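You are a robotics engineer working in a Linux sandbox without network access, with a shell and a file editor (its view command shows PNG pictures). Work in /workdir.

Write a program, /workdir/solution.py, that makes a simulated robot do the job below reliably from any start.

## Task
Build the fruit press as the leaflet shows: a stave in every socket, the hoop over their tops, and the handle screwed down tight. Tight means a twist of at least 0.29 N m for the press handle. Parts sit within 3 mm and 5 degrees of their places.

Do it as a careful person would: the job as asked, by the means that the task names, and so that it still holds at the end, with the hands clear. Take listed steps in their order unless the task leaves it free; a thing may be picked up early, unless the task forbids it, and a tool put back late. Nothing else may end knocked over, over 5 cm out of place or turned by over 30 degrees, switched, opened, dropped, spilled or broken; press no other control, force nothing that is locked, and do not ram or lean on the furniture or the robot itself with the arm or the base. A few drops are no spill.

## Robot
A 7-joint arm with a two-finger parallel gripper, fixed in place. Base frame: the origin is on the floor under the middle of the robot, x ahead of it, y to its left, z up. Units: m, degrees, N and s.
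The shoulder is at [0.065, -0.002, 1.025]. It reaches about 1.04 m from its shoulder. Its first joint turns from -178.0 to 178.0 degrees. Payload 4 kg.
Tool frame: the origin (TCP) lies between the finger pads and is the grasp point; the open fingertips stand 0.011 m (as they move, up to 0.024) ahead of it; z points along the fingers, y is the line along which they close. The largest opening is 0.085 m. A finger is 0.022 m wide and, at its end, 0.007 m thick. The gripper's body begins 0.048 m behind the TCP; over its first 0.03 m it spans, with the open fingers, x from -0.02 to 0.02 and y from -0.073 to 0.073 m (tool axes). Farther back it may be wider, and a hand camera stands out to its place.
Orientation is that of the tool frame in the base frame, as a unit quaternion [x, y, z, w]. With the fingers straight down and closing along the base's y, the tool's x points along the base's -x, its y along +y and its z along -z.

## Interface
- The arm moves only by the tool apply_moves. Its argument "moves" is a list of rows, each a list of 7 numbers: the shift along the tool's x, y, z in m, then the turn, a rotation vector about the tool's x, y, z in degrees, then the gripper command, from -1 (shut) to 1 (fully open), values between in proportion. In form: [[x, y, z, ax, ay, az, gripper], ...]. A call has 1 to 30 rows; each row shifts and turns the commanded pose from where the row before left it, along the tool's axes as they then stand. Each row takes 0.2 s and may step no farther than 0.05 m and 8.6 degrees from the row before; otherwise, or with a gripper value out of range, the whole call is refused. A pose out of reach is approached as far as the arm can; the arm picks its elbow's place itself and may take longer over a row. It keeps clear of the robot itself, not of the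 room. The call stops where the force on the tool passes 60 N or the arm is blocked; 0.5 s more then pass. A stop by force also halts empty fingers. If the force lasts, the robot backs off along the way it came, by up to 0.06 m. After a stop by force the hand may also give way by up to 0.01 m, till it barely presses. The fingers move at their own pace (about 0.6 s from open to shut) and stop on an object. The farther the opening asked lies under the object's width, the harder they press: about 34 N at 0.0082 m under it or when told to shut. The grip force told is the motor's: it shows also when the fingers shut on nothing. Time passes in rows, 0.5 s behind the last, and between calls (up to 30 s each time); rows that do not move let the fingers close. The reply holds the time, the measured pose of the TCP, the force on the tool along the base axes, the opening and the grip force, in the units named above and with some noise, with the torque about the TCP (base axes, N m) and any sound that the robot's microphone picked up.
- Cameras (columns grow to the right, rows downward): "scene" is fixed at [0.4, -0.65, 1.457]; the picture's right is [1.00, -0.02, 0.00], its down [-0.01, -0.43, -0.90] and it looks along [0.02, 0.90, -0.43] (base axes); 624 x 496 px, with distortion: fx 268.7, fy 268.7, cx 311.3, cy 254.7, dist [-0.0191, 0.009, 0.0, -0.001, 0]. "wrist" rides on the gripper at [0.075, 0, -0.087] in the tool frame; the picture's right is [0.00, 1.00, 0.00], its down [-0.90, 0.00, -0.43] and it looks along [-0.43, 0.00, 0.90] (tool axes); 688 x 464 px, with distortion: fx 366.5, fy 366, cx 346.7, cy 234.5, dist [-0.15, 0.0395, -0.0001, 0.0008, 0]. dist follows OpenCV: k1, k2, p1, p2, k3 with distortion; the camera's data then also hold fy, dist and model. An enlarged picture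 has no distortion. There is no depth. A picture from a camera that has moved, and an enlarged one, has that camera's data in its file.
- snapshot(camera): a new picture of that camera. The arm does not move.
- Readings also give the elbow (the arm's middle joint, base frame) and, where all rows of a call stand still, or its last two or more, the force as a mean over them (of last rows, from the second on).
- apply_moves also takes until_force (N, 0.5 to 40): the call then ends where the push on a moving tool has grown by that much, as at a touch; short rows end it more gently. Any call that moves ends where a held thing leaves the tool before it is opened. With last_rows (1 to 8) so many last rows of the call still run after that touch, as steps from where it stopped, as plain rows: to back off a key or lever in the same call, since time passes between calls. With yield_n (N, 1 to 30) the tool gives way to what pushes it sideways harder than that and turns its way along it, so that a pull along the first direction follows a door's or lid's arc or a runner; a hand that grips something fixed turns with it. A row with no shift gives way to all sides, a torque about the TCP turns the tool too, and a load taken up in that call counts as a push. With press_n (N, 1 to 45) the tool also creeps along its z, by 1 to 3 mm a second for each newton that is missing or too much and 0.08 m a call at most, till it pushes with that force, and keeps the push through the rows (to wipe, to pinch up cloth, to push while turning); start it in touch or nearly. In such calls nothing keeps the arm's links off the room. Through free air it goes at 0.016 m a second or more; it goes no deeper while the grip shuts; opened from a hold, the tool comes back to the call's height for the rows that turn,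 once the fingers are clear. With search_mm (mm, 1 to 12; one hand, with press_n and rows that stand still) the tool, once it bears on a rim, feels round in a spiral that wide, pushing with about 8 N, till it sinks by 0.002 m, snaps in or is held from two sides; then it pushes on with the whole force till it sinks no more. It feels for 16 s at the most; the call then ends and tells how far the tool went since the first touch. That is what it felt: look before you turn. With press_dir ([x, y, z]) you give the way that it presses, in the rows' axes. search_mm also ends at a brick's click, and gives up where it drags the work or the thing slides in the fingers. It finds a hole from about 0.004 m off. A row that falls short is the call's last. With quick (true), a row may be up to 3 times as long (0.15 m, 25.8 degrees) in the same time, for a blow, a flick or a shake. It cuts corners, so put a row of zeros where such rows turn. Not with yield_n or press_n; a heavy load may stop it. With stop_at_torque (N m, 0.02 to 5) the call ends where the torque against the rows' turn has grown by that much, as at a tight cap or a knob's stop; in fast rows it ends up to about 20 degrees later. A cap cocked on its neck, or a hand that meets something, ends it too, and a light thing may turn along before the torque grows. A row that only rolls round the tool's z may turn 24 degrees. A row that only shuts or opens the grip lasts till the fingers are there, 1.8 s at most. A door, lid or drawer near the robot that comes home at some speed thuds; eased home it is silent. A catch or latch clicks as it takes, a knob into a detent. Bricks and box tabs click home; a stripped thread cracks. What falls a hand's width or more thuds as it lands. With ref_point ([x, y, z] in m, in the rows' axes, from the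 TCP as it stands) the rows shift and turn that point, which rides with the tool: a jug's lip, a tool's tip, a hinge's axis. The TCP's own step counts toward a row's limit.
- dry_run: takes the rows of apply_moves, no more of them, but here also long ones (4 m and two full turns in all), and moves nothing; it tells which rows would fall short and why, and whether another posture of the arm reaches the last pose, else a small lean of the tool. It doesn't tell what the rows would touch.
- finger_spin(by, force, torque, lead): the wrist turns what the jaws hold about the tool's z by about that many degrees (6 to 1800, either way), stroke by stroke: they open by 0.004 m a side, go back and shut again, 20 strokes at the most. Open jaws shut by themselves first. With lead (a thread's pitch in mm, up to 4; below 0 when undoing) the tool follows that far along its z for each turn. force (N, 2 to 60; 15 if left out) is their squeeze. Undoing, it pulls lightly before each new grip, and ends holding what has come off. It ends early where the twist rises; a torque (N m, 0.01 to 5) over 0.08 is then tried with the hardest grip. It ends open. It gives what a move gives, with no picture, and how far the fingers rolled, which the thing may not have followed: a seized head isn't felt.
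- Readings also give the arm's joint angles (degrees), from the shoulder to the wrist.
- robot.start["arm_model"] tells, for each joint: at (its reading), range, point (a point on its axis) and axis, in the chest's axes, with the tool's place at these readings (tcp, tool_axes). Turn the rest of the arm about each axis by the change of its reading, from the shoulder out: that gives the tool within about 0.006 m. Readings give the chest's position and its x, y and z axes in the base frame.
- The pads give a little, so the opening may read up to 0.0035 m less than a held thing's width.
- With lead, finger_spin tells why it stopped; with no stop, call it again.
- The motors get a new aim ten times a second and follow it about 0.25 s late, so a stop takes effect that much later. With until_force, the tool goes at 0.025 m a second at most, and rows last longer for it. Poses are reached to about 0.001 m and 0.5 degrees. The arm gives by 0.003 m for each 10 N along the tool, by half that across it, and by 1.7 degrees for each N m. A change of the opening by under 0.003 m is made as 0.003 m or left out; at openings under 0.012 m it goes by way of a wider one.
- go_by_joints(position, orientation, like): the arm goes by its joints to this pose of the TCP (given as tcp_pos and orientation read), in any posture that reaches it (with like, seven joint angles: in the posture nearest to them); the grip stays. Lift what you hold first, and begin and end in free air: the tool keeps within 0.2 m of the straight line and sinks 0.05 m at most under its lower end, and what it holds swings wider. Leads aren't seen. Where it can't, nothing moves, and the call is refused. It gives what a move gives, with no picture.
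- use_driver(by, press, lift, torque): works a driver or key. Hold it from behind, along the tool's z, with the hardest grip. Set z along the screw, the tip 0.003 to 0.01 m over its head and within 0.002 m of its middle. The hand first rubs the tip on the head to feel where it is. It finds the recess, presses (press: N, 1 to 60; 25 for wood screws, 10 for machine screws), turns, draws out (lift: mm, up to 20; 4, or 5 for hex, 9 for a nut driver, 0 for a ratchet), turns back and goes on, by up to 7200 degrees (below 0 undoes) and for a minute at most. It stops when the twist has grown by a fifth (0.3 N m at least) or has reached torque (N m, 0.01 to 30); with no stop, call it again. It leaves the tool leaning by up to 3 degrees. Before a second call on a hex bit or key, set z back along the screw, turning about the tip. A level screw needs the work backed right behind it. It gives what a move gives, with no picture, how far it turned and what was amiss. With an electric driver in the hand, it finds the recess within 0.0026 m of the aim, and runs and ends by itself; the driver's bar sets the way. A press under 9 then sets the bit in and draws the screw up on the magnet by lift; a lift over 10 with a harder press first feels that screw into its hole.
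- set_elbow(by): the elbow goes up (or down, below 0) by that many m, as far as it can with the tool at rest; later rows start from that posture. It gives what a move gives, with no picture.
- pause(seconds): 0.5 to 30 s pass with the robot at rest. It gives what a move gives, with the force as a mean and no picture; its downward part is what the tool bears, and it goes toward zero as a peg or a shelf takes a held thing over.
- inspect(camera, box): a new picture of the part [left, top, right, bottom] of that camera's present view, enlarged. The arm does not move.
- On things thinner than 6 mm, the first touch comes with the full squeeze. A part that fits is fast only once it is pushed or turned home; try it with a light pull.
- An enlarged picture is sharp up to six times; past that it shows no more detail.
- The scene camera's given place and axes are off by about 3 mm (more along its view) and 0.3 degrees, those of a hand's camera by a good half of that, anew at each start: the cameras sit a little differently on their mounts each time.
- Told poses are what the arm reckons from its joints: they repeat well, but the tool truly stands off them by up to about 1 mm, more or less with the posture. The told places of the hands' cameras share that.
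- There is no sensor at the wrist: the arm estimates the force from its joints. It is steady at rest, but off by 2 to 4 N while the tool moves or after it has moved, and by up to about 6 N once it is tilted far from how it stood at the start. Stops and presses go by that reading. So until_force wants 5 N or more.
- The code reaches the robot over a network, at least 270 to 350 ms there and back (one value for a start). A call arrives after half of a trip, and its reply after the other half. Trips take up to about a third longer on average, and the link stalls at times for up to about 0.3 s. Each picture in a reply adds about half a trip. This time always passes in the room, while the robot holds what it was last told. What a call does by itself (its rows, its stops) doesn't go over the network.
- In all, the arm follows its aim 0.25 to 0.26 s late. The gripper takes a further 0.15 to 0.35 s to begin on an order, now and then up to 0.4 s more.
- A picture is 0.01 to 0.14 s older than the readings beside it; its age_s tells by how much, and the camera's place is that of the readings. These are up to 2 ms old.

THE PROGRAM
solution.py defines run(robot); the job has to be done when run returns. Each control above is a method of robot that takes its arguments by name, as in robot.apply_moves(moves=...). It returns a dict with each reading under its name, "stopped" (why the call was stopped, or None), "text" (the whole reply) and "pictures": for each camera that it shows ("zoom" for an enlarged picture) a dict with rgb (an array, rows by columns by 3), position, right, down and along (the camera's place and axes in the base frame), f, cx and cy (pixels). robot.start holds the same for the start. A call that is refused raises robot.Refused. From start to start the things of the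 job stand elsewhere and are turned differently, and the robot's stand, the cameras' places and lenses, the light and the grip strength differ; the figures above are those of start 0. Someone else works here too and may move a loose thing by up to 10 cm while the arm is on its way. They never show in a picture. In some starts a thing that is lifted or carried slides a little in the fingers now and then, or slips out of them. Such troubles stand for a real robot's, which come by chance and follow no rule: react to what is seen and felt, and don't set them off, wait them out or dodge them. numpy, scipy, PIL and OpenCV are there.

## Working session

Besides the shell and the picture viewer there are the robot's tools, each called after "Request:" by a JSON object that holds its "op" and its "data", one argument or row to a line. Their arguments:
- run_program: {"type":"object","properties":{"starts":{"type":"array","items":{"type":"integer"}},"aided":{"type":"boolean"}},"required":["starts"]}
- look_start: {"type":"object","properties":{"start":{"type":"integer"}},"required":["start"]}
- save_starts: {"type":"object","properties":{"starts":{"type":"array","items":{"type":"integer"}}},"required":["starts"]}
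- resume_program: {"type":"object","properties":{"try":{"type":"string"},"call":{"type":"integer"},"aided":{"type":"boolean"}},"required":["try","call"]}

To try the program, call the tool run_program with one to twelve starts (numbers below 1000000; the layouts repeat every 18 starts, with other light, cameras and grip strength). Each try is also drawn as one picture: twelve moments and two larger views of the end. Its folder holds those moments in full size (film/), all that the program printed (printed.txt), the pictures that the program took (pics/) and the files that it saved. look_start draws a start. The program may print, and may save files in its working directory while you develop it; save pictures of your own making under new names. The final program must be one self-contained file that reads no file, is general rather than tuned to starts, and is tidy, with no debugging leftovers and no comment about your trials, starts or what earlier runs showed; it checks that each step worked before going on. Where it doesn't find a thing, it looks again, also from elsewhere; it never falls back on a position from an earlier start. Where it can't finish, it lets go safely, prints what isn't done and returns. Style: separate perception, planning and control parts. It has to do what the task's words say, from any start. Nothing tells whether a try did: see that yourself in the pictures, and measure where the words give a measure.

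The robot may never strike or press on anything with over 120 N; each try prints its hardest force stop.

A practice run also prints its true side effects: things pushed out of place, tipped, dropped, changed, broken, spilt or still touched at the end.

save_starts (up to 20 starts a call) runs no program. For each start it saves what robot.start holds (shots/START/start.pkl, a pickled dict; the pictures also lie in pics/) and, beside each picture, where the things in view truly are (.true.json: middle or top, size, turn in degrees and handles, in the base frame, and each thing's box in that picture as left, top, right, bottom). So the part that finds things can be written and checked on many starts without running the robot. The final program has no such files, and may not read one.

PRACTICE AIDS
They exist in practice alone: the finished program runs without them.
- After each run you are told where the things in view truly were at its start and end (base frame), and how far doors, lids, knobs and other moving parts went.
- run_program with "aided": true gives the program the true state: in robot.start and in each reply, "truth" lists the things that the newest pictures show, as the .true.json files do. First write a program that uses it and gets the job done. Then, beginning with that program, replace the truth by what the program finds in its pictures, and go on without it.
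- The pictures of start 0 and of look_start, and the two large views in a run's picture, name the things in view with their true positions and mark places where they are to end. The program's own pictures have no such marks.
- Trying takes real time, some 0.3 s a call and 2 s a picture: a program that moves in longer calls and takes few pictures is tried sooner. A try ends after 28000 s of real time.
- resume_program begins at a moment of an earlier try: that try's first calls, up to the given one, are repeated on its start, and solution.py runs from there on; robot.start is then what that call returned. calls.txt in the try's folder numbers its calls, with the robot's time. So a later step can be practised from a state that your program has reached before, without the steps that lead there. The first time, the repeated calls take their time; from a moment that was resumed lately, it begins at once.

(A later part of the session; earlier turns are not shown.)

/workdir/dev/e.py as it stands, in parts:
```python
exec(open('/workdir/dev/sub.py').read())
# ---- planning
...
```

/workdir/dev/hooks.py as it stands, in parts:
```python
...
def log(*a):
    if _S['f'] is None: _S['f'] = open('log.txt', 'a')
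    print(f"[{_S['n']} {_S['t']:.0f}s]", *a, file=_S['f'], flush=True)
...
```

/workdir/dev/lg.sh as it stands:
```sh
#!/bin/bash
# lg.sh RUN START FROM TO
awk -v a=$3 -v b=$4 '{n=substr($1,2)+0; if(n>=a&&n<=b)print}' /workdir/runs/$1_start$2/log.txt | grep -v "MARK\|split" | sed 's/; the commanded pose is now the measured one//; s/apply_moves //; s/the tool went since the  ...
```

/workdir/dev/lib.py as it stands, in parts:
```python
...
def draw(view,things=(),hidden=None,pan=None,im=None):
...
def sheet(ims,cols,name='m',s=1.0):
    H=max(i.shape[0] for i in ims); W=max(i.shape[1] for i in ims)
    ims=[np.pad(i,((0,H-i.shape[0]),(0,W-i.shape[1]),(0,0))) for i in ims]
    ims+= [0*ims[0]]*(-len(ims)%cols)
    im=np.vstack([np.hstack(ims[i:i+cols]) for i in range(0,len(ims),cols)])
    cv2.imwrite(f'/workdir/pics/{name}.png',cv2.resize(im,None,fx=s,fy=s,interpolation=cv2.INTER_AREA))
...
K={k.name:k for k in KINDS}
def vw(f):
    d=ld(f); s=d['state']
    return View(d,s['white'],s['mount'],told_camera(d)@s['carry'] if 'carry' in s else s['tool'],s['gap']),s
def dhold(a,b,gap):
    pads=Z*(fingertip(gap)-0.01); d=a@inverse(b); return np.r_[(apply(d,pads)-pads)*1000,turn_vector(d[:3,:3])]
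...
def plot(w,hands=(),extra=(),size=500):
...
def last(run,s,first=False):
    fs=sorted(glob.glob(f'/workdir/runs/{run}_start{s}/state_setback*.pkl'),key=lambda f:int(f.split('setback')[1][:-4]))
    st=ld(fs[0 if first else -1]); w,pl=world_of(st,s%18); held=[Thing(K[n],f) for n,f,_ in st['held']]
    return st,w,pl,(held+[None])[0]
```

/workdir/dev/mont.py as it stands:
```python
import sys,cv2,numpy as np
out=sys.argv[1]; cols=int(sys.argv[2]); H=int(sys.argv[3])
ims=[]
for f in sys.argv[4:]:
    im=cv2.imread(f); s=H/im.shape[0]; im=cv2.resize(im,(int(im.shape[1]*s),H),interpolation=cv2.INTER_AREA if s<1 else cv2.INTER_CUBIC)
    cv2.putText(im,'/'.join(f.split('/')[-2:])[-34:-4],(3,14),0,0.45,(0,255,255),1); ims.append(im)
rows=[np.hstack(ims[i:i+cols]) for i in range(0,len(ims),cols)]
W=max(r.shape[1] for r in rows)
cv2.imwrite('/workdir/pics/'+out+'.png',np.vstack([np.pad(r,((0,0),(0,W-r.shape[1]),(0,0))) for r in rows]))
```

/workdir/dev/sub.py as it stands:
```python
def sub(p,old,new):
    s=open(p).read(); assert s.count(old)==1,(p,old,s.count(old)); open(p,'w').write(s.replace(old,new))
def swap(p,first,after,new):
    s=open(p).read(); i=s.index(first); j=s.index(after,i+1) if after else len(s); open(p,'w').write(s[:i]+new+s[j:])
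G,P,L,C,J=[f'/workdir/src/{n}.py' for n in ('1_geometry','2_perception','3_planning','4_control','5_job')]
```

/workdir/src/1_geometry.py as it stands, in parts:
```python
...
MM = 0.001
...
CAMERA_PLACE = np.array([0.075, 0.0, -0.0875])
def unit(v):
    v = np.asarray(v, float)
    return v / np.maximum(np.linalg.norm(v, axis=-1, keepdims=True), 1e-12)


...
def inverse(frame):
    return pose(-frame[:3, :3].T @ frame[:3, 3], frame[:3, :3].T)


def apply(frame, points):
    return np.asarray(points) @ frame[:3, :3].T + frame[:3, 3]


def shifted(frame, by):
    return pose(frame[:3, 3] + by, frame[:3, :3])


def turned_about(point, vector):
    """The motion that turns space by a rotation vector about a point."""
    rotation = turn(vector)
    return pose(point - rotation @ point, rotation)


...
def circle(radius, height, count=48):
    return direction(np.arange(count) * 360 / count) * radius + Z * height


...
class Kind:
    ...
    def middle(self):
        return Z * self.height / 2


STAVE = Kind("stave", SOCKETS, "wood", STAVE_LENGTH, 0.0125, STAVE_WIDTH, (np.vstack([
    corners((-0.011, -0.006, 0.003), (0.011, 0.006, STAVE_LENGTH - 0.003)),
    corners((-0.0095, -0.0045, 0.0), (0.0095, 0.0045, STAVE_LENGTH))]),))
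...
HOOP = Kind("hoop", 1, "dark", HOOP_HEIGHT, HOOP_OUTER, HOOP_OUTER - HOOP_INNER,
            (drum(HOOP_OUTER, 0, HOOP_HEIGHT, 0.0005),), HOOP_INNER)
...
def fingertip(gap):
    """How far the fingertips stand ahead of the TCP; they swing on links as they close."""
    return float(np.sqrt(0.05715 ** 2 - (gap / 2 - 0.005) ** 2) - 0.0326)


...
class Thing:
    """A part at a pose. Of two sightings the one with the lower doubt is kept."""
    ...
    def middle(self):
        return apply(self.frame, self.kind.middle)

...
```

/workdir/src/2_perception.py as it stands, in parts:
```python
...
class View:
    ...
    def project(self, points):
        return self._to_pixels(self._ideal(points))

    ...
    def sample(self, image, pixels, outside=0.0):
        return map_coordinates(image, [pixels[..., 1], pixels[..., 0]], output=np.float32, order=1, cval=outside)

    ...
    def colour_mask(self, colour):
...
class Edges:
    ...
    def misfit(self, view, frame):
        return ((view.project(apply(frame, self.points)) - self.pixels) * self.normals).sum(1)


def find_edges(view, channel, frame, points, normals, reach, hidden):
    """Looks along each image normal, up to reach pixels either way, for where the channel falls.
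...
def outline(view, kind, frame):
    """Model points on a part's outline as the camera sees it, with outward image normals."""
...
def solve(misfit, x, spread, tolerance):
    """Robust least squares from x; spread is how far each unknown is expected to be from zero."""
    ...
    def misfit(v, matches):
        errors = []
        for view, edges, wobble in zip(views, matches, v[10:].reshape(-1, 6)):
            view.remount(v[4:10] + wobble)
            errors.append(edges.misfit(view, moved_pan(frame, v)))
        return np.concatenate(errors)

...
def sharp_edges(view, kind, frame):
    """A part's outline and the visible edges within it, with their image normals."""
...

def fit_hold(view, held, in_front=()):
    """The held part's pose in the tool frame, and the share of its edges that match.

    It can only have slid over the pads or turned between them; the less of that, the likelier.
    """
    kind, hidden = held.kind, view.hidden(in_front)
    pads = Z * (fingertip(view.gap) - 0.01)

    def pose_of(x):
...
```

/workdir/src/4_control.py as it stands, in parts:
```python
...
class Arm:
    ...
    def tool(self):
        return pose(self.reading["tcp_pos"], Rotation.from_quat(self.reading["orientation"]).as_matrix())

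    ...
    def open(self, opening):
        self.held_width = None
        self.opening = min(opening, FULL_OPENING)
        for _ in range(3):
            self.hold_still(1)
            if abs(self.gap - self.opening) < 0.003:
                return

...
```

```bash
cd /workdir/runs && grep -E "socket|down" 021_start13/log.txt | grep -A1 socket | grep -v "^--" | cut -c1-80 | paste - - | head -14; python3 ../dev/mont.py m 2 464 021_start13/0393_hold.jpg 021_start13/0398_hold.jpg $(ls 021_start13/*_hold.jpg | tail -4 | head -2)
```

```text
[114 283s] socket 9	[118 291s]   down [ 0.5 -0.2  0. ] yaw -0.0 lean 0.2 [-0.8 -1.9  4.5]
[156 390s] socket 10	[160 401s]   down [-0.3 -0.4  0. ] yaw -0.0 lean 0.1 [-1.3 -1.1  5.2]
[182 449s] socket 11	[186 459s]   down [-0.6  0.1  0.5] yaw -0.0 lean 0.1 [-0.7 -1.1  4.8]
[208 504s] socket 0	[212 516s]   down [-0.5 -0.4  0.5] yaw 0.2 lean 0.1 [-2.2  0.4  6.2]
[234 561s] socket 1	[238 572s]   down [-0.2  0.4 -0.7] yaw 0.2 lean 0.1 [-0.9 -2.3  5.7]
[260 624s] socket 2	[263 633s]   down [ 0.1  0.2 -0.6] yaw -0.1 lean 0.2 [ 0.3 -2.4  5.7]
[285 678s] socket 8	[289 689s]   down [-0.1  0.3 -0.5] yaw 0.0 lean 0.1 [-1.7 -2.1  5.3]
[311 744s] socket 7	[315 758s]   down [-1.1 -1.5  4.7] yaw -0.2 lean 0.4 [-1.1 -2.1  0.7]
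[337 805s] socket 6	[341 815s]   down [ 0.3 -0.2 -0.6] yaw 0.0 lean 0.2 [-1.  -2.8  7.2]
[364 866s] socket 5	[368 877s]   down [ 0.2 -0.2 -0.8] yaw 0.0 lean 0.1 [-1.2 -1.9  6.9]
[390 933s] socket 4	[394 943s]   down [ 1.3 -1.7 26.4] yaw 0.0 lean 0.5 [ 0.  -1.   0.5]
[396 946s] SETBACK set_stave the stave did not go into its socket	[396 946s] socket 4
[399 953s]   down [-0.2  0.2  7.4] yaw 0.0 lean 0.1 [-0.9 -2.3  1.2]	[422 1007s] socket 3
[426 1017s]   down [-0.1 -0.2 -0.9] yaw -0.1 lean 0.2 [-0.4 -2.9  3.7]	
```

View /workdir/pics/m.png

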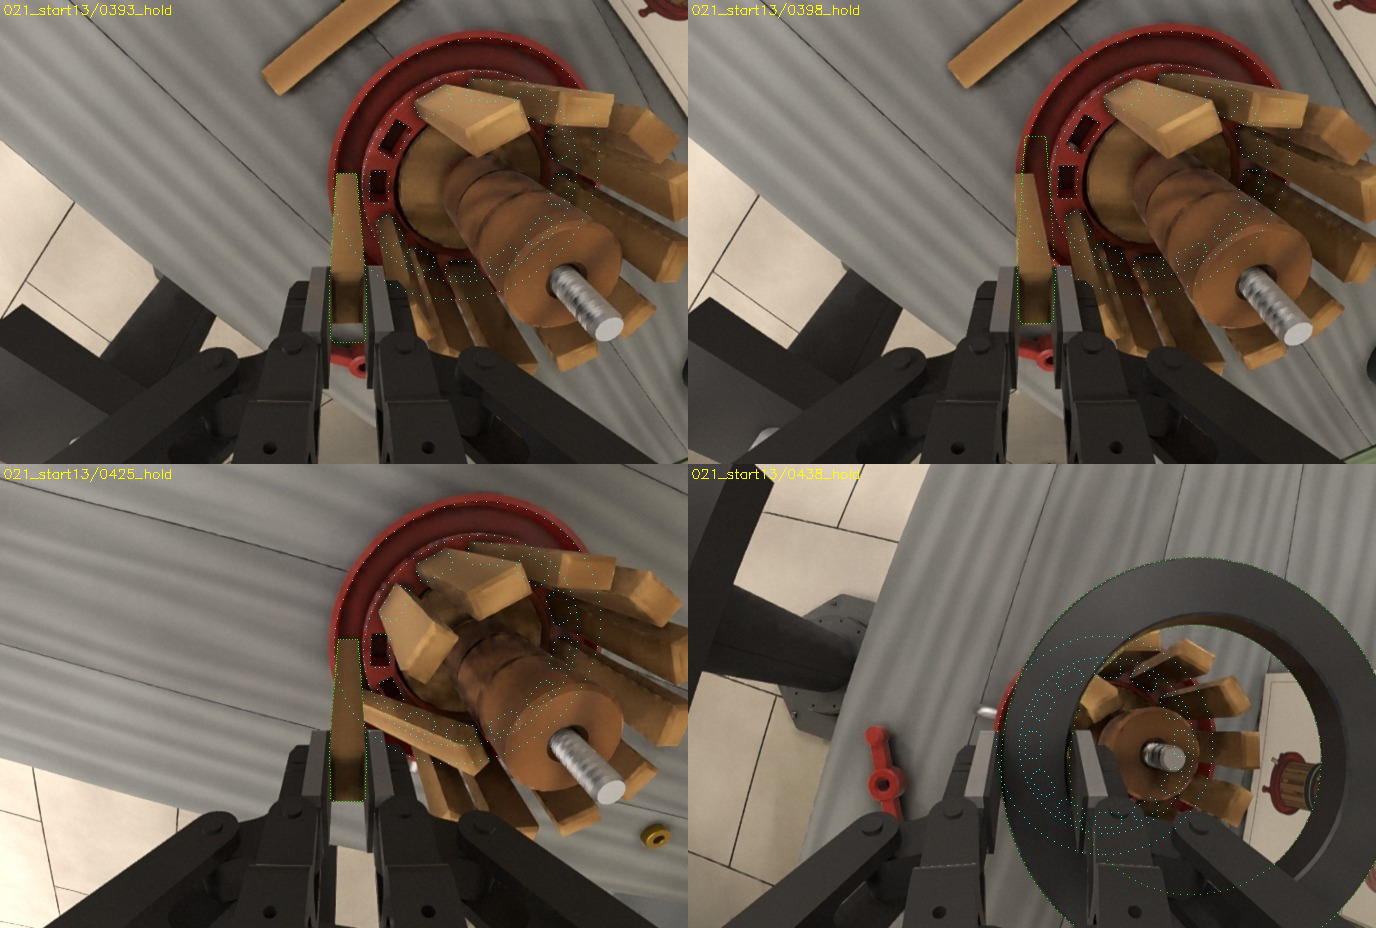

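```bash
cd /workdir && for s in 0 4 8 9 12 13 14 15 16 17; do echo "== $s"; sed -n '/take hoop/,/take collar/p' runs/021_start$s/log.txt | grep -E "take hoop|seen|put|down|felt|hold" | cut -c1-110 | head -9; done; cd runs; python3 ../dev/mont.py m 3 310 021_start15/0425_seen.jpg 021_start15/0439_seen.jpg 021_start17/0443_seen.jpg 021_start17/0445_look.jpg 021_start9/0440_seen.jpg 021_start16/0434_seen.jpg
```

```text
== 0
[425 949s] take hoop [919. 147. 751.] tilt 30 q [ 11.  70.   0.  35.  17.  49. -34.] cost 1.2
[429 956s]   seen [ 1.68 -0.8   0.  ] -0.0 0.6
[435 972s]   hold [ 1.73 -0.31  4.87] [-0.36  4.16  0.11] 0.53
[436 980s]   down [-0.4  0.8  5. ] yaw -0.0 lean 0.2 [ 0.3 -1.2  4.4]
[437 997s]   felt [ 1.3 -0.9  3.7] yaw -1.2 lean 0.4 [0.38 1.54 3.67] [-0.27 -2.09  9.8 ]
[440 1001s]   hold [ 1.37 -0.28 -0.65] [ 0.72 -6.31  0.53] 0.88
[442 1011s]   down [-0.  -0.8  1.7] yaw -0.0 lean 0.3 [-1.3 -1.3  7.6]
== 4
[416 960s] take hoop [ 861. -326.  750.] tilt 30 q [-22.  68.   0.  39.  16.  46. -32.] cost 1.3
[421 969s]   seen [ 0.55 -1.71  0.  ] -0.0 0.61
[428 988s]   hold [ 0.84  0.24 -0.12] [-0.05 -0.49  0.04] 0.94
[430 997s]   down [-0.4 -0.3 -0.3] yaw -0.2 lean 0.4 [-1.1  0.   4.5]
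== 8
[430 971s] take hoop [1038.  -44.  750.] tilt 58 q [  3.  81.   0.  30.  62.  32. -77.] cost 2.4
[434 982s]   seen [0.73 0.13 0.  ] -0.0 0.69
[440 996s]   hold [-6.46  0.91  3.07] [-0.71  2.58 -1.25] 0.75
[442 1005s]   down [-0.5  0.8 -1.8] yaw 0.1 lean 0.6 [-0.2 -1.8  2.3]
== 9
[436 991s] take hoop [833. 162. 751.] tilt 30 q [ 20.  61.   0.  55.  17.  37. -31.] cost 1.2
[440 999s]   seen [1.6  0.72 0.  ] 0.0 0.44
[442 1002s] take hoop [835. 163. 751.] tilt 30 q [ 20.  62.   0.  54.  17.  37. -31.] cost 1.0
[444 1006s]   seen [0.79 0.1  0.  ] 0.0 0.51
[446 1010s] take hoop [835. 163. 751.] tilt 30 q [ 20.  62.   0.  54.  17.  37. -31.] cost 1.0
[448 1013s]   seen [0.59 0.35 0.  ] 0.0 0.54
[450 1017s] take hoop [834. 163. 751.] tilt 30 q [ 20.  62.   0.  54.  17.  37. -31.] cost 1.0
[452 1021s]   seen [1.12 0.12 0.  ] 0.0 0.55
[458 1034s]   hold [ 1.47  0.02 -0.  ] [-0.11 -0.52 -0.14] 0.98
== 12
[409 954s] take hoop [842. 230. 750.] tilt 30 q [ 22.  62.   0.  52.   6.  36. -11.] cost 1.1
[413 962s]   seen [1.48 1.08 0.  ] -0.0 0.59
[419 974s]   hold [ 0.35 -0.44 -0.19] [-0.17 -0.18 -0.13] 0.89
[421 982s]   down [ 0.5 -0.2 -0.5] yaw -0.0 lean 0.1 [-1.8 -0.3  3.4]
== 13
[428 1020s] take hoop [ 815. -452.  751.] tilt 30 q [-30.  72.   0.  30. -10.  49.  19.] cost 1.3
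[432 1028s]   seen [1.99 0.15 0.  ] 0.0 0.66
[438 1044s]   hold [ 1.43 -0.36  0.86] [ 0.13  0.09 -0.07] 0.93
[440 1053s]   down [ 0.1  0.2 -0.6] yaw 0.0 lean 0.1 [-2.1 -1.4  3.2]
== 14
[447 999s] take hoop [ 131. -826.  750.] tilt 30 q [-79.  66.   0.  45.   9.  40. -17.] cost 1.3
[451 1007s]   seen [ 0.19 -1.32  0.  ] -0.0 0.64
[457 1020s]   hold [0.79 0.2  0.46] [-0.19 -0.71 -0.17] 0.9
[459 1029s]   down [ 0.4 -0.7 -0.5] yaw 0.2 lean 0.5 [-1.3 -1.4  0.6]
== 15
[420 976s] take hoop [884. 283. 751.] tilt 30 q [22. 70.  0. 34. -6. 46. 11.] cost 1.4
[425 986s]   seen [1.32 1.96 0.  ] -0.0 0.49
[437 1011s] take hoop [885. 283. 751.] tilt 30 q [ 18.  70.   0.  35. -18.  49.  36.] cost 1.3
[439 1014s]   seen [-0.27  1.23  0.  ] 0.0 0.5
[451 1039s] take hoop [885. 283. 751.] tilt 30 q [ 18.  70.   0.  35. -18.  49.  36.] cost 1.3
[453 1042s]   seen [-0.05  1.66  0.  ] 0.0 0.54
[475 1088s] take hoop [885. 284. 751.] tilt 30 q [ 18.  70.   0.  35. -18.  49.  36.] cost 1.3
[477 1091s]   seen [-0.26  1.15  0.  ] -0.0 0.54
== 16
[430 1001s] take hoop [ 750. -364.  751.] tilt 30 q [-18.  62.   0.  54.  21.  39. -40.] cost 1.2
[434 1009s]   seen [1.79 0.19 0.  ] -0.0 0.52
[446 1033s] take hoop [ 751. -364.  751.] tilt 30 q [-25.  56.   0.  67.  30.  35. -57.] cost 1.2
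[448 1036s]   seen [-0.89 -0.16  0.  ] -0.0 0.51
[460 1058s] take hoop [ 751. -364.  751.] tilt 30 q [-25.  56.   0.  67.  30.  35. -57.] cost 1.2
[462 1062s]   seen [-0.46 -0.21  0.  ] -0.0 0.52
[474 1084s] take hoop [ 752. -364.  751.] tilt 30 q [-25.  56.   0.  67.  30.  35. -57.] cost 1.2
[476 1088s]   seen [-1.   -0.19  0.  ] -0.0 0.56
[482 1100s]   hold [ 0.55 -0.14 -0.5 ] [ 0.19 -0.03  0.16] 0.9
== 17
[439 999s] take hoop [ 691. -465.  750.] tilt 30 q [-29.  60.   0.  59.  15.  33. -27.] cost 1.2
[443 1007s]   seen [2.57 0.3  0.  ] -0.0 0.55
```

View /workdir/pics/m.png

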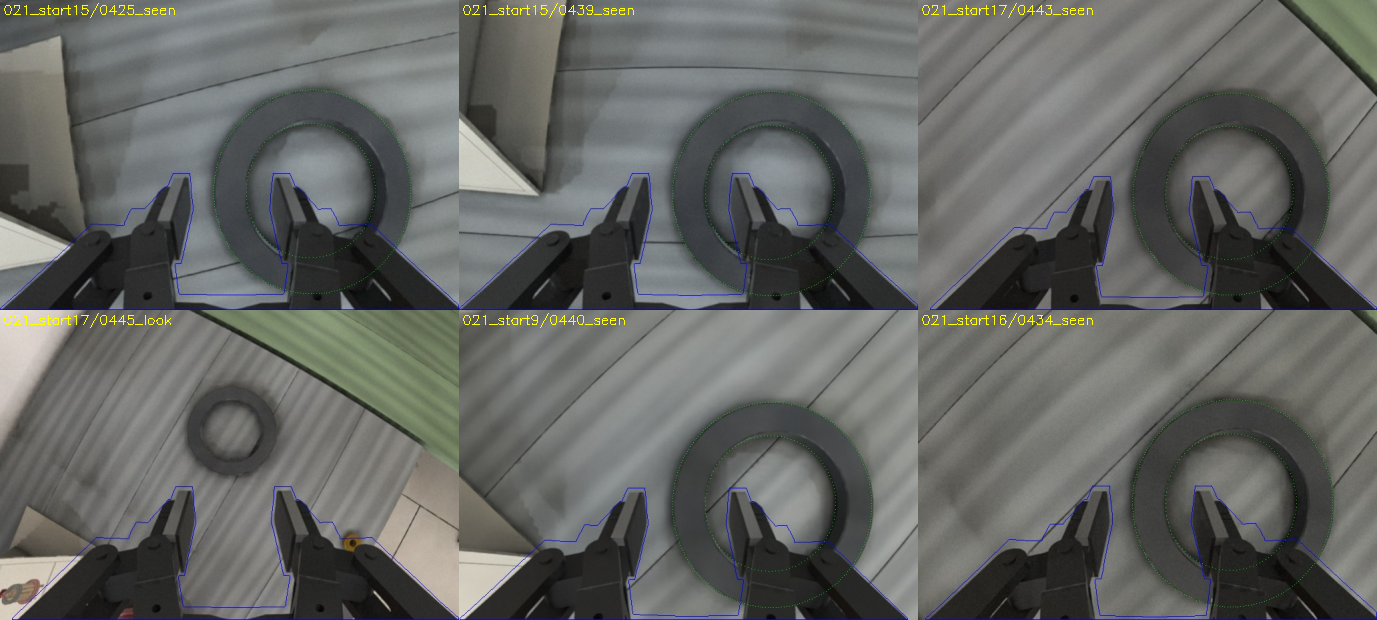

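```bash
cd /workdir && cat > dev/t.py <<'EOF'
exec(open('/workdir/dev/lib.py').read())
ims=[]
for s,n in ((15,425),(17,443),(9,440)):
    v,st=vw(f'/workdir/runs/021_start{s}/{n:04d}.pkl')
    im=v.picture['rgb'][120:400,300:640,::-1].astype(float)
    ims.append(cv2.resize(np.clip((im-30)*2.6,0,255).astype(np.uint8),None,fx=1.4,fy=1.4,interpolation=cv2.INTER_CUBIC))
sheet(ims,3)
EOF
python3 dev/t.py
```

```text
(no output)
```

View /workdir/pics/m.png

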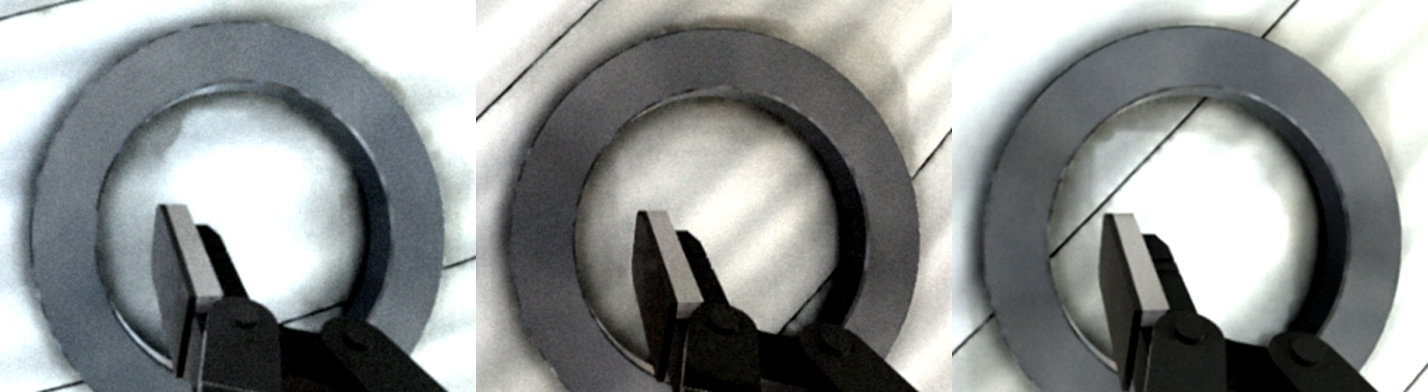

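```bash
cd /workdir && dev/lg.sh 021 6 312 325; dev/lg.sh 021 6 352 364;  dev/lg.sh 021 6 405 414; cat > dev/t.py <<'EOF'
exec(open('/workdir/dev/lib.py').read())
ims=[]
for s in (5,6):
    st,w,pl,held=last('021',s); print([(t.kind.name,t.middle.round(3),round(t.doubt,2)) for t in w.loose]); ims.append(plot(w,size=420))
for f in ['021_start6/'+x for x in sorted(__import__('os').listdir('runs/021_start6')) if x.endswith('look.jpg') and (318<int(x[:4])<323 or 359<int(x[:4])<364)]:
    print(f); ims.append(cv2.resize(cv2.imread('runs/'+f),None,fx=0.9,fy=0.9))
sheet(ims,2)
EOF
python3 dev/t.py
```

```text
[313 757s]   seen [ 0.89 -0.37  0.  ] -0.0 0.98
[318 774s]    ! go_by_joints stopped: the held thing left the tool
[318 774s] SETBACK set_stave the part slipped out of the fingers
[321 780s] take stave [510. 298. 746.] tilt 35 q [  55.   54.    0.   77.   35.   67. -130.] cost 0.6
[324 788s]   seen [-0.52 -0.37  0.  ] 0.1 0.97
[352 853s] take stave [488. 563. 746.] tilt 35 q [  70.   62.    0.   59.   41.   60. -101.] cost 1.0
[356 866s]   seen [ 0.31 -0.41  0.  ] 0.0 0.98
[359 873s]    ! stopped in row 2: the held thing left the tool
[359 873s] SETBACK set_stave the part slipped out of the fingers
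[362 879s] take stave [481. 562. 746.] tilt 35 q [  70.   62.    0.   59.   41.   61. -102.] cost 0.4
[407 984s] socket 4
[409 988s] bring stave q [21. 40.  0. 67. -0. 73. 23.] cost 1.1
[410 988s]   hold [1.22 0.57 0.43] [0.33 0.45 0.1 ] 0.95
[410 988s]   pan [ 0.3  -0.37 -0.  ] -0.19 0.7 62
[410 988s]   wood 57196 0.94
[411 993s]   down [-0.1 -0.  -0.2] yaw -0.0 lean 0.2 [ 0.9 -1.5  8.5]
[413 996s] SETBACK set_stave no stave can be taken
[413 996s] SETBACK set_stave no stave can be taken
[413 996s] SETBACK set_stave no stave can be taken
[413 996s] SETBACK set_stave no stave can be taken
[413 996s] SETBACK set_stave no stave can be taken
[413 996s] GAVE UP Traceback (most recent call last):
[413 996s] END wall 18:49:23 cpu 33.432234891
[('plate', array([0.67, 0.05, 0.75]), np.float32(7.18)), ('hoop', array([ 0.78, -0.6 ,  0.75]), 0.47), ('collar', array([ 0.58, -0.5 ,  0.74]), np.float32(0.32)), ('handle', array([ 0.45, -0.2 ,  0.75]), np.float32(0.46)), ('stave', array([0.7 , 0.09, 0.74]), np.float32(0.38)), ('stave', array([0.68, 0.05, 0.74]), np.float32(0.34))]
[('hoop', array([ 0.69, -0.29,  0.75]), 0.7), ('collar', array([ 0.48, -0.16,  0.75]), np.float32(0.49)), ('handle', array([ 0.47, -0.03,  0.75]), np.float32(0.76)), ('stave', array([0.68, 0.59, 0.75]), np.float32(0.36))]
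021_start6/0321_look.jpg
021_start6/0362_look.jpg
```

View /workdir/pics/m.png

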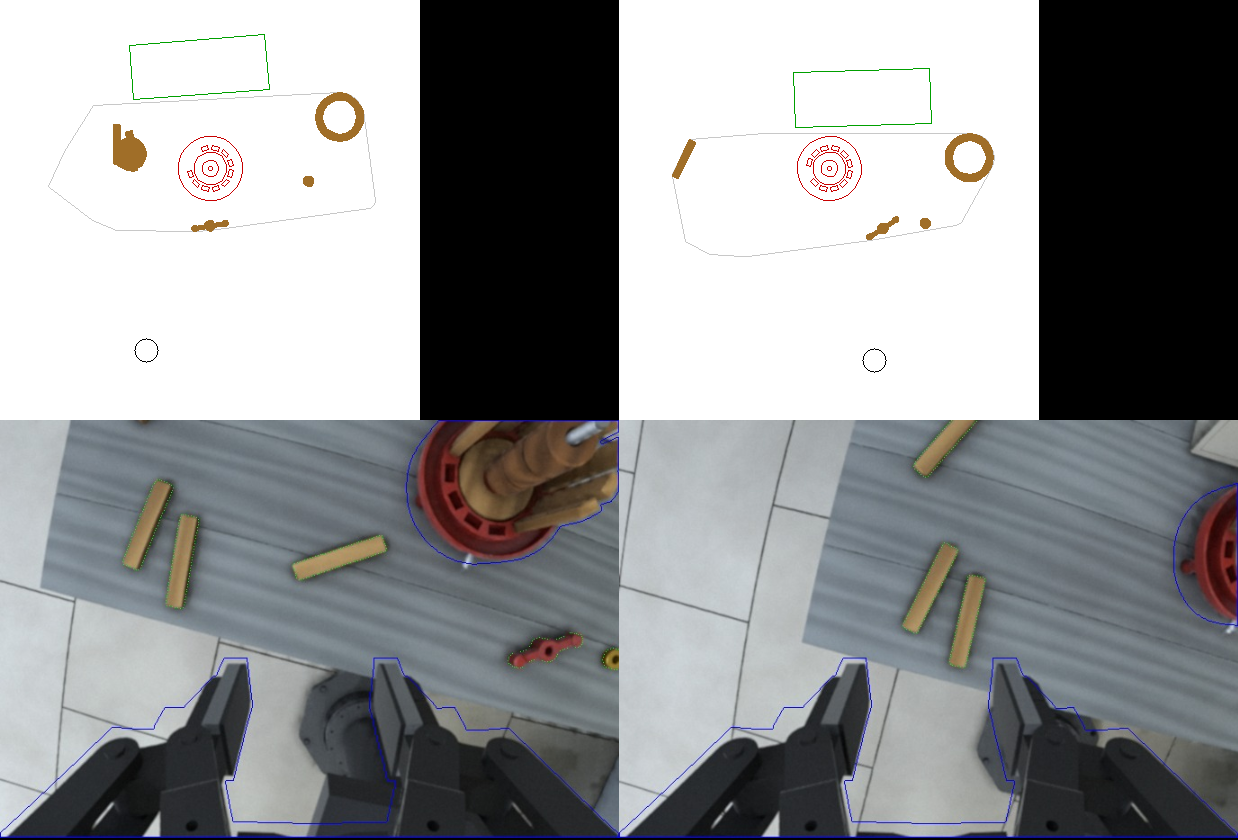

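```bash
cd /workdir && cat > dev/slips.py <<'EOF'
import glob,re,sys,numpy as np
for d in sorted(sum([glob.glob(f'/workdir/runs/{r}_*') for r in sys.argv[1:]],[])):
    try: tr={int(l.split()[0]):l for l in open(d+'/trace.txt')}
    except: continue
    take=None
    for l in open(d+'/log.txt'):
        m=re.match(r'\[(\d+) (\d+)s\] (.*)',l)
        if not m: continue
        n=int(m[1])
        if m[3].startswith('take'): take=m[3][5:36]
        if 'left the tool' in l:
            g=max(k for k in tr if k<n and "(1, [0.0, 0.0, 0.0, 0.0, 0.0, 0.0], -1.0)" in tr[k].replace('-0.0,','0.0,').replace('-0.0]','0.0]'))
            pos=lambda k:np.array(eval(tr[k].split('-> ')[1].split(']')[0]+']'))
            print(d[-11:],n,'SLIP',take,'after',round(float(tr[n].split()[1])-float(tr[g].split()[1]),1),'s',((pos(n)-pos(g))*1000).round())
        if m[3].startswith('  hold'):
            v=[float(x) for x in re.findall(r'-?\d+\.?\d*',m[3])]
            if np.hypot(v[0],v[2])>3.2 or abs(v[4])>2.5 or v[6]<0.7: print(d[-11:],n,'slide',take,v[0],v[2],v[4],v[6])
EOF
python3 dev/slips.py 017 019 020 021
```

```text
/017_start1 38 SLIP plate [643. 260. 756.] tilt 50  after 3.5 s [-30.   5. 103.]
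/019_start0 46 slide plate [770. 222. 757.] tilt 50  1.09 1.48 -3.85 0.92
019_start10 46 slide plate [ 630. -174.  755.] tilt  -0.33 -0.02 3.31 0.92
019_start11 53 SLIP block [447. 257. 760.] tilt 50  after 3.5 s [ 18.  73. 127.]
/019_start3 85 slide block [ 504. -456.  757.] tilt  -0.98 5.04 0.24 0.97
/019_start7 210 SLIP stave [624. 233. 802.] tilt 0 q after 3.2 s [ 52. -73.  76.]
/019_start7 245 SLIP stave [496. 348. 746.] tilt 30  after 1.5 s [ 0. -0. 40.]
/020_start2 143 slide stave [418.  87. 803.] tilt 0 q -3.46 -4.3 -3.23 0.93
/020_start2 190 slide stave [418.  87. 803.] tilt 0 q -3.22 -4.85 -0.67 0.96
/020_start3 168 SLIP collar [ 436. -317.  746.] tilt after 1.3 s [ 0.  1. 40.]
/020_start3 177 SLIP collar [ 436. -318.  746.] tilt after 3.1 s [46. 31. 73.]
/020_start8 177 slide collar [675. -41. 746.] tilt 0  -0.65 -0.45 10.64 0.93
/020_start9 80 SLIP block [587.  16. 759.] tilt 36  after 3.6 s [-64. 208. 227.]
/020_start9 149 slide stave [453. 162. 804.] tilt 0 q -3.19 -5.49 0.72 0.97
/020_start9 177 slide stave [663. 252. 804.] tilt 0 q 5.44 5.61 -1.79 0.77
/021_start0 435 slide hoop [919. 147. 751.] tilt 30 q 1.73 4.87 4.16 0.53
/021_start0 440 slide hoop [919. 147. 751.] tilt 30 q 1.37 -0.65 -6.31 0.88
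021_start13 130 SLIP stave [664. 250. 747.] tilt 40  after 12.1 s [-128. -131.  146.]
021_start13 314 slide stave [581. 313. 803.] tilt 0 q 3.83 4.76 -2.28 0.85
021_start13 398 slide stave [641. 253. 803.] tilt 0 q 6.33 2.06 8.24 0.53
021_start17 128 slide stave [646. 183. 746.] tilt 40  -1.93 1.65 -3.16 0.95
021_start17 155 slide stave [465. 174. 746.] tilt 30  -1.76 1.48 -3.26 0.95
021_start17 260 SLIP stave [461. 241. 746.] tilt 35  after 7.1 s [ 30. -34. 122.]
/021_start6 229 slide stave [501. 348. 803.] tilt 0 q 3.17 3.99 -0.7 0.97
/021_start6 318 SLIP stave [454. 443. 746.] tilt 35  after 11.2 s [  23. -110.   89.]
/021_start6 359 SLIP stave [488. 563. 746.] tilt 35  after 1.4 s [ 0. -0. 41.]
/021_start8 440 slide hoop [1038.  -44.  750.] tilt 5 -6.46 3.07 2.58 0.75
```

```bash
cd /workdir && dev/lg.sh 021 8 480 545 150; for s in 0 4 9 12 13 16; do echo "== $s"; sed -n '/bring handle/,$p' runs/021_start$s/log.txt | grep -E "down|felt" | cut -c1-60 | tr '\n' ' '; grep stroke runs/021_start$s/log.txt | awk '{printf "%s ", $4}'; echo; done; dev/lg.sh 021 9 122 134; grep -E "^(12[6-8]) " runs/021_start9/trace.txt | cut -c1-220
```

```text
[480 1092s]   eased [ 0.02 -0.03  2.9 ] [ 1.5  0.4 -1.9]
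[481 1094s]    ! stopped in row 5: touch
[481 1094s]   down [0.  0.  7.6] yaw -0.0 lean 0.3 [ 0.7  0.6 -0.6]
[482 1101s]   started [-0.2 -0.3  7. ] yaw -180.0 lean 0.2 [ 1.   0.  -0.8]
[488 1116s]   stroke 180 False [  0.    0.  195.6] yaw -120.1 lean 0.0 [-0.6  2.1 -0.6] [ 0.62 -1.71 -2.64] [ 13.3  48.5  -5.3  46.8   3.8  84.8 -91.8
[494 1131s]   stroke 180 False [  0.    0.  194.6] yaw 59.9 lean 0.0 [-0.5  2.9  2.1] [ 0.32 -1.51 -2.94] [ 12.   48.8  -8.9  46.7   6.5  84.8 -93.2]
[500 1145s]    ! stopped in row 7: TORQUE
[501 1151s]   stroke 122 False [  0.    0.  193.9] yaw -62.2 lean 0.0 [1.3 0.1 0.6] [ 0.1 -0.5  0.2] [  6.6  50.3 -24.5  46.9  18.5  85.6 -41. ]
[506 1160s]   stroke 58 False [  0.    0.  193.6] yaw -120.1 lean 0.0 [-2.7  1.1 -0.3] [ 0.11 -0.54  0.6 ] [ 10.5  49.4 -13.1  46.7   9.8  84.8 -94.8]
[512 1174s]   stroke 180 False [  0.    0.  192.6] yaw 59.9 lean 0.0 [0.6 3.3 1.7] [ 0.6  -1.49 -0.1 ] [ 10.2  49.3 -13.9  47.1  10.3  84.5 -95.3]
[518 1189s]   stroke 180 False [  0.    0.  191.6] yaw -120.1 lean 0.0 [-0.2  3.5 -0.7] [ 0.4  -1.39 -0.2 ] [ 10.   49.4 -14.2  47.2  10.3  84.3 -95.3
[524 1203s]   stroke 180 False [  0.    0.  190.6] yaw 59.9 lean 0.0 [-1.2  2.   1.5] [ 0.4  -1.49 -0.2 ] [  9.9  49.5 -14.2  47.2  10.3  84.3 -95. ]
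[530 1221s]    ! stopped in row 16: TORQUE
[531 1230s]   stroke 230 False [  0.   0. 190.] yaw -170.2 lean 0.0 [2.1 0.2 1.3] [-0.2  0.3  0. ] [  13.7   48.5   -3.5   48.2    2.3   83.2 -141.1]
[537 1241s]    ! stopped in row 2: TORQUE
[538 1244s]    ! stopped in row 8: TORQUE
[539 1245s]    ! stopped in row 3: TORQUE
[539 1245s]   stroke 13 True [  0.   0. 190.] yaw 177.2 lean 0.0 [ 0.7 -0.9 -0.5] [0. 0. 0.] [  2.3  53.4 -39.1  46.7  30.4  87.6  13.1]
[543 1250s] END wall 19:01:01 cpu 40.692334046
== 0
[469 1071s]   down [-0.3 -0.2 17.3] yaw -0.1 lean 0.1 [-0.8  [470 1077s]   felt [1.1 1.4 7.3] yaw -0.2 lean 0.4 [-1.76  0 [472 1080s]   down [0.  0.1 7.5] yaw -0.2 lean 0.4 [-0.1 -0. 180 180 180 180 180 180 180 57 
== 4
[457 1054s]   down [-0.1 -0.3  8.5] yaw -0.1 lean 0.0 [ 0.9  180 180 180 180 180 180 180 59 
== 9
[487 1106s]   down [ 0.6  0.2 17.2] yaw 0.2 lean 0.3 [-0.2   [488 1112s]   felt [1.5 0.3 7.5] yaw -0.0 lean 0.6 [-1.2   1 [490 1115s]   down [0.1 0.  7.7] yaw -0.0 lean 0.1 [-0.7  0. 180 180 180 180 180 91 89 180 56 
== 12
[448 1049s]   down [0.  0.5 8.3] yaw -0.0 lean 0.3 [-1.7  1. 180 180 180 180 180 180 180 56 
== 13
[469 1119s]   down [ 0.8  0.2 16.6] yaw 0.2 lean 0.2 [-0.9 - [470 1137s]   felt [0.9 0.7 5.8] yaw 1.0 lean 0.7 [-0.65  0. [472 1140s]   down [0.  0.  5.8] yaw 1.0 lean 0.7 [-0.2 -2.  181 180 180 180 180 180 180 60 
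== 16
[514 1178s]   down [-0.  -0.1  8.5] yaw 0.1 lean 0.2 [-1.  - 180 180 180 180 180 180 180 58 
[124 288s]   seen [ 0.15 -0.56  0.  ] -0.1 0.98
[130 300s] SETBACK set_stave the fingers missed the stave
[130 300s] take stave [386. 437. 747.] tilt 35 q [ 53.  34.   0. 132.   2. -22.  -1.] cost 2.7
[133 308s]   seen [-0.46  0.45  0.  ] 0.1 0.92
126 292.9 apply_moves {'moves': (1, [0.0, 0.0, 0.0, 0.0, 0.0, 0.0], -1.0)} -> [0.3777, 0.5073, 0.7679] [-0.8, 1.0, 1.2] [-0.27, 0.06, 0.0] 0.0 18.2 [61.2, 50.0, -1.4, 118.8, -16.6, -34.2, 6.0]
127 294.3 apply_moves {'moves': (1, [0.0, 0.0, 0.0, 0.0, 0.0, 0.0], -0.29)} -> [0.3777, 0.5073, 0.7679] [-0.8, 1.0, 1.2] [-0.28, 0.07, -0.01] 0.03 0.0 [61.2, 50.0, -1.4, 118.8, -16.6, -34.2, 6.0]
128 295.5 apply_moves {'moves': (2, [31.2, 0.0, -31.1, 0.0, 0.0, 0.0], -0.29)} -> [0.3769, 0.5067, 0.8118] [-0.3, 2.4, 0.8] [-0.21, 0.19, 0.12] 0.03 0.0 [62.3, 43.2, 0.1, 119.3, -18.5, -27.8, 7.8]
```

```bash
cd /workdir && for s in 0 4 8 9 12 13 14 16; do echo "== $s"; grep -B0 -E "stop_at_torque" runs/021_start$s/trace.txt | tail -5 | sed -E "s/.*'stop_at_torque': ([0-9.]+)\} -> \[[^]]*\] \[[^]]*\] \[[^,]*,[^,]*, ([^]]*)\] ([0-9.]+) ([0-9.]+).*/\1:\2(\3,\4)/" | tr '\n' ' '; done; cd runs; python3 ../dev/mont.py m 2 400 021_start9/0124_seen.jpg 021_start9/0130_look.jpg 021_start4/*tight.jpg 021_start0/0435_hold.jpg
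```

```text
== 0
0.25:0.24(0.0304,33.9) -- 0.25:-0.51(0.0304,33.6) 0.6:0.14(0.0304,33.5) 0.6:-0.03(0.0308,34.5) == 4
0.25:0.22(0.0304,30.8) -- 0.25:-0.25(0.0304,30.8) 0.6:0.21(0.0304,30.3) 0.6:0.15(0.0308,30.8) == 8
0.6:0.04(0.0308,27.0) -- 0.25:-0.07(0.0315,27.0) 0.6:0.09(0.0308,26.5) 0.6:-0.14(0.0308,26.1) == 9
0.25:0.26(0.0304,22.7) -- 0.25:-0.16(0.0304,22.7) 0.6:-0.4(0.0307,23.1) 0.6:-0.3(0.0307,22.9) == 12
0.25:0.07(0.0304,29.3) -- 0.25:-0.31(0.0304,28.9) 0.6:-0.3(0.0308,28.4) 0.6:-0.17(0.0308,28.9) == 13
0.25:-0.1(0.0304,24.8) -- 0.25:0.09(0.0314,24.3) 0.6:0.29(0.0307,24.6) 0.6:-0.3(0.0307,24.6) == 14
0.25:0.27(0.0305,44.1) -- 0.25:-0.47(0.0305,43.4) 0.6:0.19(0.0305,44.0) 0.6:0.1(0.0305,44.0) == 16
0.25:0.24(0.0304,27.5) -- 0.25:-0.27(0.0308,27.0) 0.6:-0.08(0.0308,28.9) 0.6:-0.25(0.0308,27.5) 
```

View /workdir/pics/m.png

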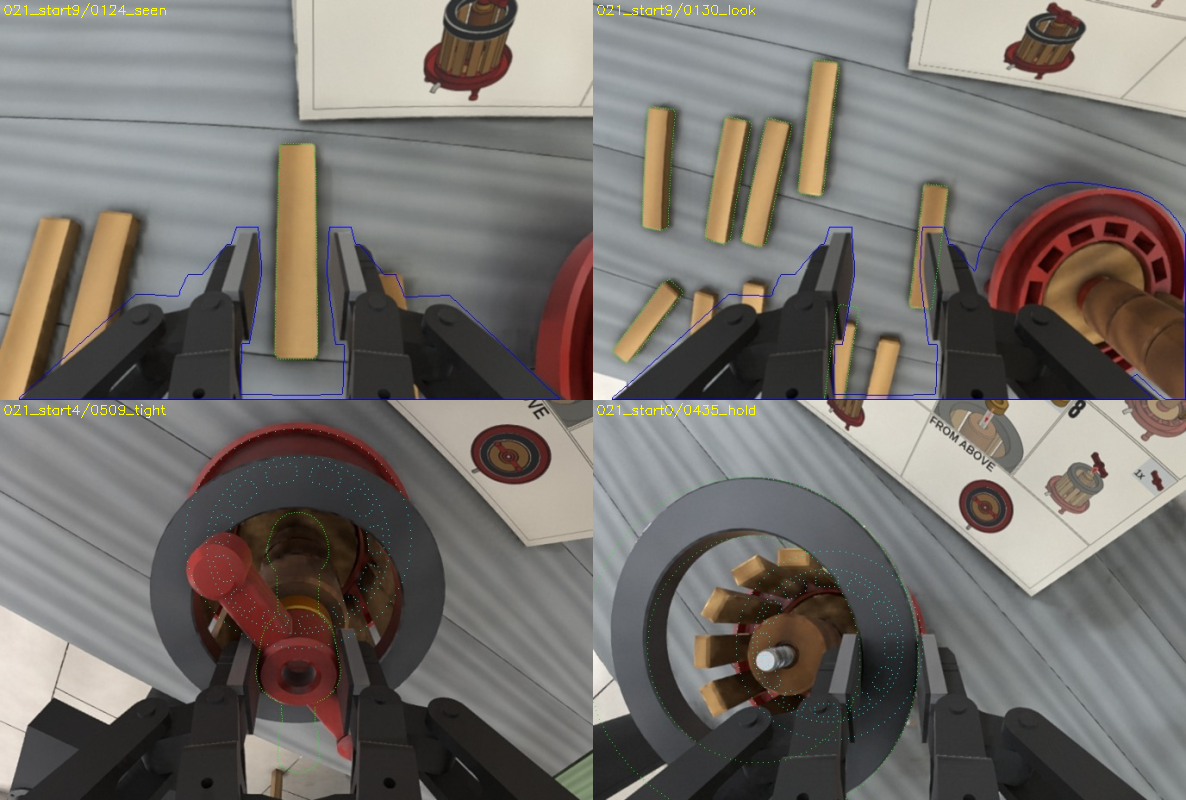

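```bash
cd /workdir && rm -rf src_bak2; cp -r src src_bak2; cat > dev/ed.py <<'EOF'
exec(open('/workdir/dev/sub.py').read())
swap(P,'def fit_hold(',None,'''def fit_hold(view, held, search=True):
    """The held part's pose in the tool frame, and the share of its edges that match.

    It can only have slid over the pads, likeliest downward, or turned between them.
    """
    kind, hidden = held.kind, view.hidden()
    pads = Z * (fingertip(view.gap) - 0.01)
    down = unit(-view.tool[2, :3] * [1, 0, 1])
    spread = (2, 0.5, 2, 2 if kind is HOOP else 0.5, 3, 0.5)
    wood = view.colour_mask("wood").astype(np.uint8)

    def pose_of(x):
        return view.tool @ shifted(turned_about(pads, x[3:]) @ held.frame, x[:3] * MM)

    def telling(pixels, normals):
        return (1 - view.sample(hidden, pixels, outside=1.0)) * (0.15 + abs(normals[:, 1]))

    def refined(start):
        x = np.zeros(6)
        for pixels in (3.0, 2.0):
            frame = pose_of(start + x)
            edges = find_edges(view, None, frame, *sharp_edges(view, kind, frame), pixels - 1, hidden)
            if len(edges.points) < 15:
                return start, 0.0
            x = solve(lambda v: edges.misfit(view, pose_of(start + v)), x, spread, pixels / 2)
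        frame = pose_of(start + x)
        points, normals = sharp_edges(view, kind, frame)
        close = abs(edges.misfit(view, frame)) < 1.2
        if kind is STAVE:
            close &= view.sample(wood, edges.pixels - 4 * edges.normals) > 0.5
        sought = telling(view.project(apply(frame, points)), normals).sum()
        return start + x, telling(edges.pixels, edges.normals)[close].sum() / sought

    def merit(fit):
        x, share = fit
        sunk = max(x[:3] @ down, 0)
        return share - 0.015 * np.sqrt(sunk) - 0.03 * np.sqrt(abs(x - np.r_[down * sunk, 0, 0, 0]).sum())

    def best_starts(slides, angles, count):
        starts = []
        for angle in angles:
            frame = pose_of(np.r_[0, 0, 0, 0, angle, 0])
            points, normals = sharp_edges(view, kind, frame)
            pixels = view.project(apply(frame, points) + (slides @ view.tool[:3, :3].T * MM)[:, None])
            weight, contrast = telling(pixels, normals), view.contrast(pixels, normals)
            if kind is STAVE:
                contrast *= view.sample(wood, pixels - 4 * normals)
            score = (weight * contrast / (contrast + 0.012)).sum(1) / (weight.sum(1) + 3)
            starts.append((score.max(), np.r_[slides[score.argmax()], 0, angle, 0]))
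        return [x for _, x in sorted(starts, key=lambda start: -start[0])[:count]]

    fits = [refined(np.zeros(6))]
    if search and fits[0][1] < 0.92:
        fits += [refined(np.r_[down * sunk, 0, 0, 0]) for sunk in np.arange(1.5, 16, 1.5)]
    if search and max(fits, key=merit)[1] < 0.8:
        sight = unit(pads - CAMERA_PLACE)
        slides = np.array([np.cross(Y, sight) * across + sight * deep
                           for across in np.arange(-12, 12.1, 0.5) for deep in np.arange(-9, 12.1, 1.5)])
        fits += map(refined, best_starts(slides, np.arange(-20, 20.1, 0.5 if kind is STAVE else 2.0), 6))
    x, share = max(fits, key=merit)
    return inverse(view.tool) @ pose_of(x), share


''')
EOF
python3 dev/ed.py; cat > dev/t.py <<'EOF'
exec(open('/workdir/dev/lib.py').read())
ims=[]
for f in '021_start0/0435 021_start8/0440 021_start13/0393 021_start13/0314 020_start9/0177 021_start6/0229 019_start3/0085 021_start13/0398 021_start17/0128 020_start2/0143 020_start8/0177'.split():
    v,st=vw(f'/workdir/runs/{f}.pkl'); n,fr,_=st['held'][0]; h=Thing(K[n],fr)
    t=time.time(); g,sh=fit_hold(v,h); print(f,n,dhold(g,fr,v.gap),round(sh,2),'down',-v.tool[2,:3],'plain',round(fit_hold(v,h,False)[1],2),round(time.time()-t,2))
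    ims.append(draw(v,[Thing(h.kind,v.tool@g)]))
sheet(ims[:6],3,s=0.7)
EOF
python3 dev/t.py
```

```text
021_start0/0435 hoop [ 1.89 -0.3   5.85  0.2   4.13 -0.1 ] 0.55 down [-0.5   0.    0.87] plain 0.23 1.33
021_start8/0440 hoop [-8.76  0.81  1.79 -2.84  4.25 -0.67] 0.96 down [-0.84 -0.    0.54] plain 0.21 0.1
021_start13/0393 stave [ 0.33 -0.08  8.49  0.17 -0.03 -0.02] 1.0 down [-0. -0.  1.] plain 0.67 0.06
021_start13/0314 stave [-1.18 -0.18 13.17 -0.07 -0.82 -0.04] 1.01 down [-0. -0.  1.] plain 0.68 0.06
020_start9/0177 stave [ 0.07  0.41 13.01  0.28 -0.08  0.07] 0.99 down [0. 0. 1.] plain 0.53 0.06
021_start6/0229 stave [-1.18  0.65  9.53 -0.46  0.77  0.13] 0.93 down [-0.03  0.05  1.  ] plain 0.67 0.06
019_start3/0085 block [-1.    0.15  5.09  0.1   0.24 -0.  ] 0.98 down [0. 0. 1.] plain 0.46 0.08
021_start13/0398 stave [ -2.52  -0.31  12.97   0.49 -12.39  -0.02] 0.66 down [ 0.03 -0.    1.  ] plain 0.19 1.97
021_start17/0128 stave [-1.9   0.66  1.66 -0.04 -3.15 -0.05] 0.96 down [ 0.77 -0.    0.64] plain 0.96 0.02
020_start2/0143 stave [-0.46  0.1  -7.38 -0.25 -4.17  0.02] 0.98 down [0. 0. 1.] plain 0.33 1.83
020_start8/0177 collar [-0.53 -0.06 -0.44  0.   10.56 -0.  ] 0.93 down [-0.01 -0.    1.  ] plain 0.93 0.02
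```

```bash
cd /workdir && cat > dev/t.py <<'EOF'
exec(open('/workdir/dev/lib.py').read())
ims=[];ims2=[]
for f in '021_start13/0393 021_start13/0314 020_start9/0177 021_start6/0229 021_start13/0425 020_start9/0135'.split():
    v,st=vw(f'/workdir/runs/{f}.pkl'); n,fr,_=st['held'][0]; h=Thing(K[n],fr)
    g,sh=fit_hold(v,h); c=int(v.centre[0])
    cr=lambda im:cv2.resize(im[150:360,c-38:c+38],None,fx=3,fy=3,interpolation=cv2.INTER_CUBIC)
    im=cr(np.clip(v.picture['rgb'][...,::-1]*1.6,0,255).astype(np.uint8))
    m=cr(v.colour_mask('wood').astype(np.uint8)*255)>128
    cv2.drawContours(im,cv2.findContours(m.astype(np.uint8),1,1)[0],-1,(255,0,0),1)
    for u in v.project(apply(v.tool@g,outline(v,STAVE,v.tool@g)[0])): cv2.circle(im,(int((u[0]-c+38.5)*3),int((u[1]-149.5)*3)),1,(0,255,0),-1)
    ims.append(im)
sheet(ims,6)
EOF
python3 dev/t.py
```

```text
(no output)
```

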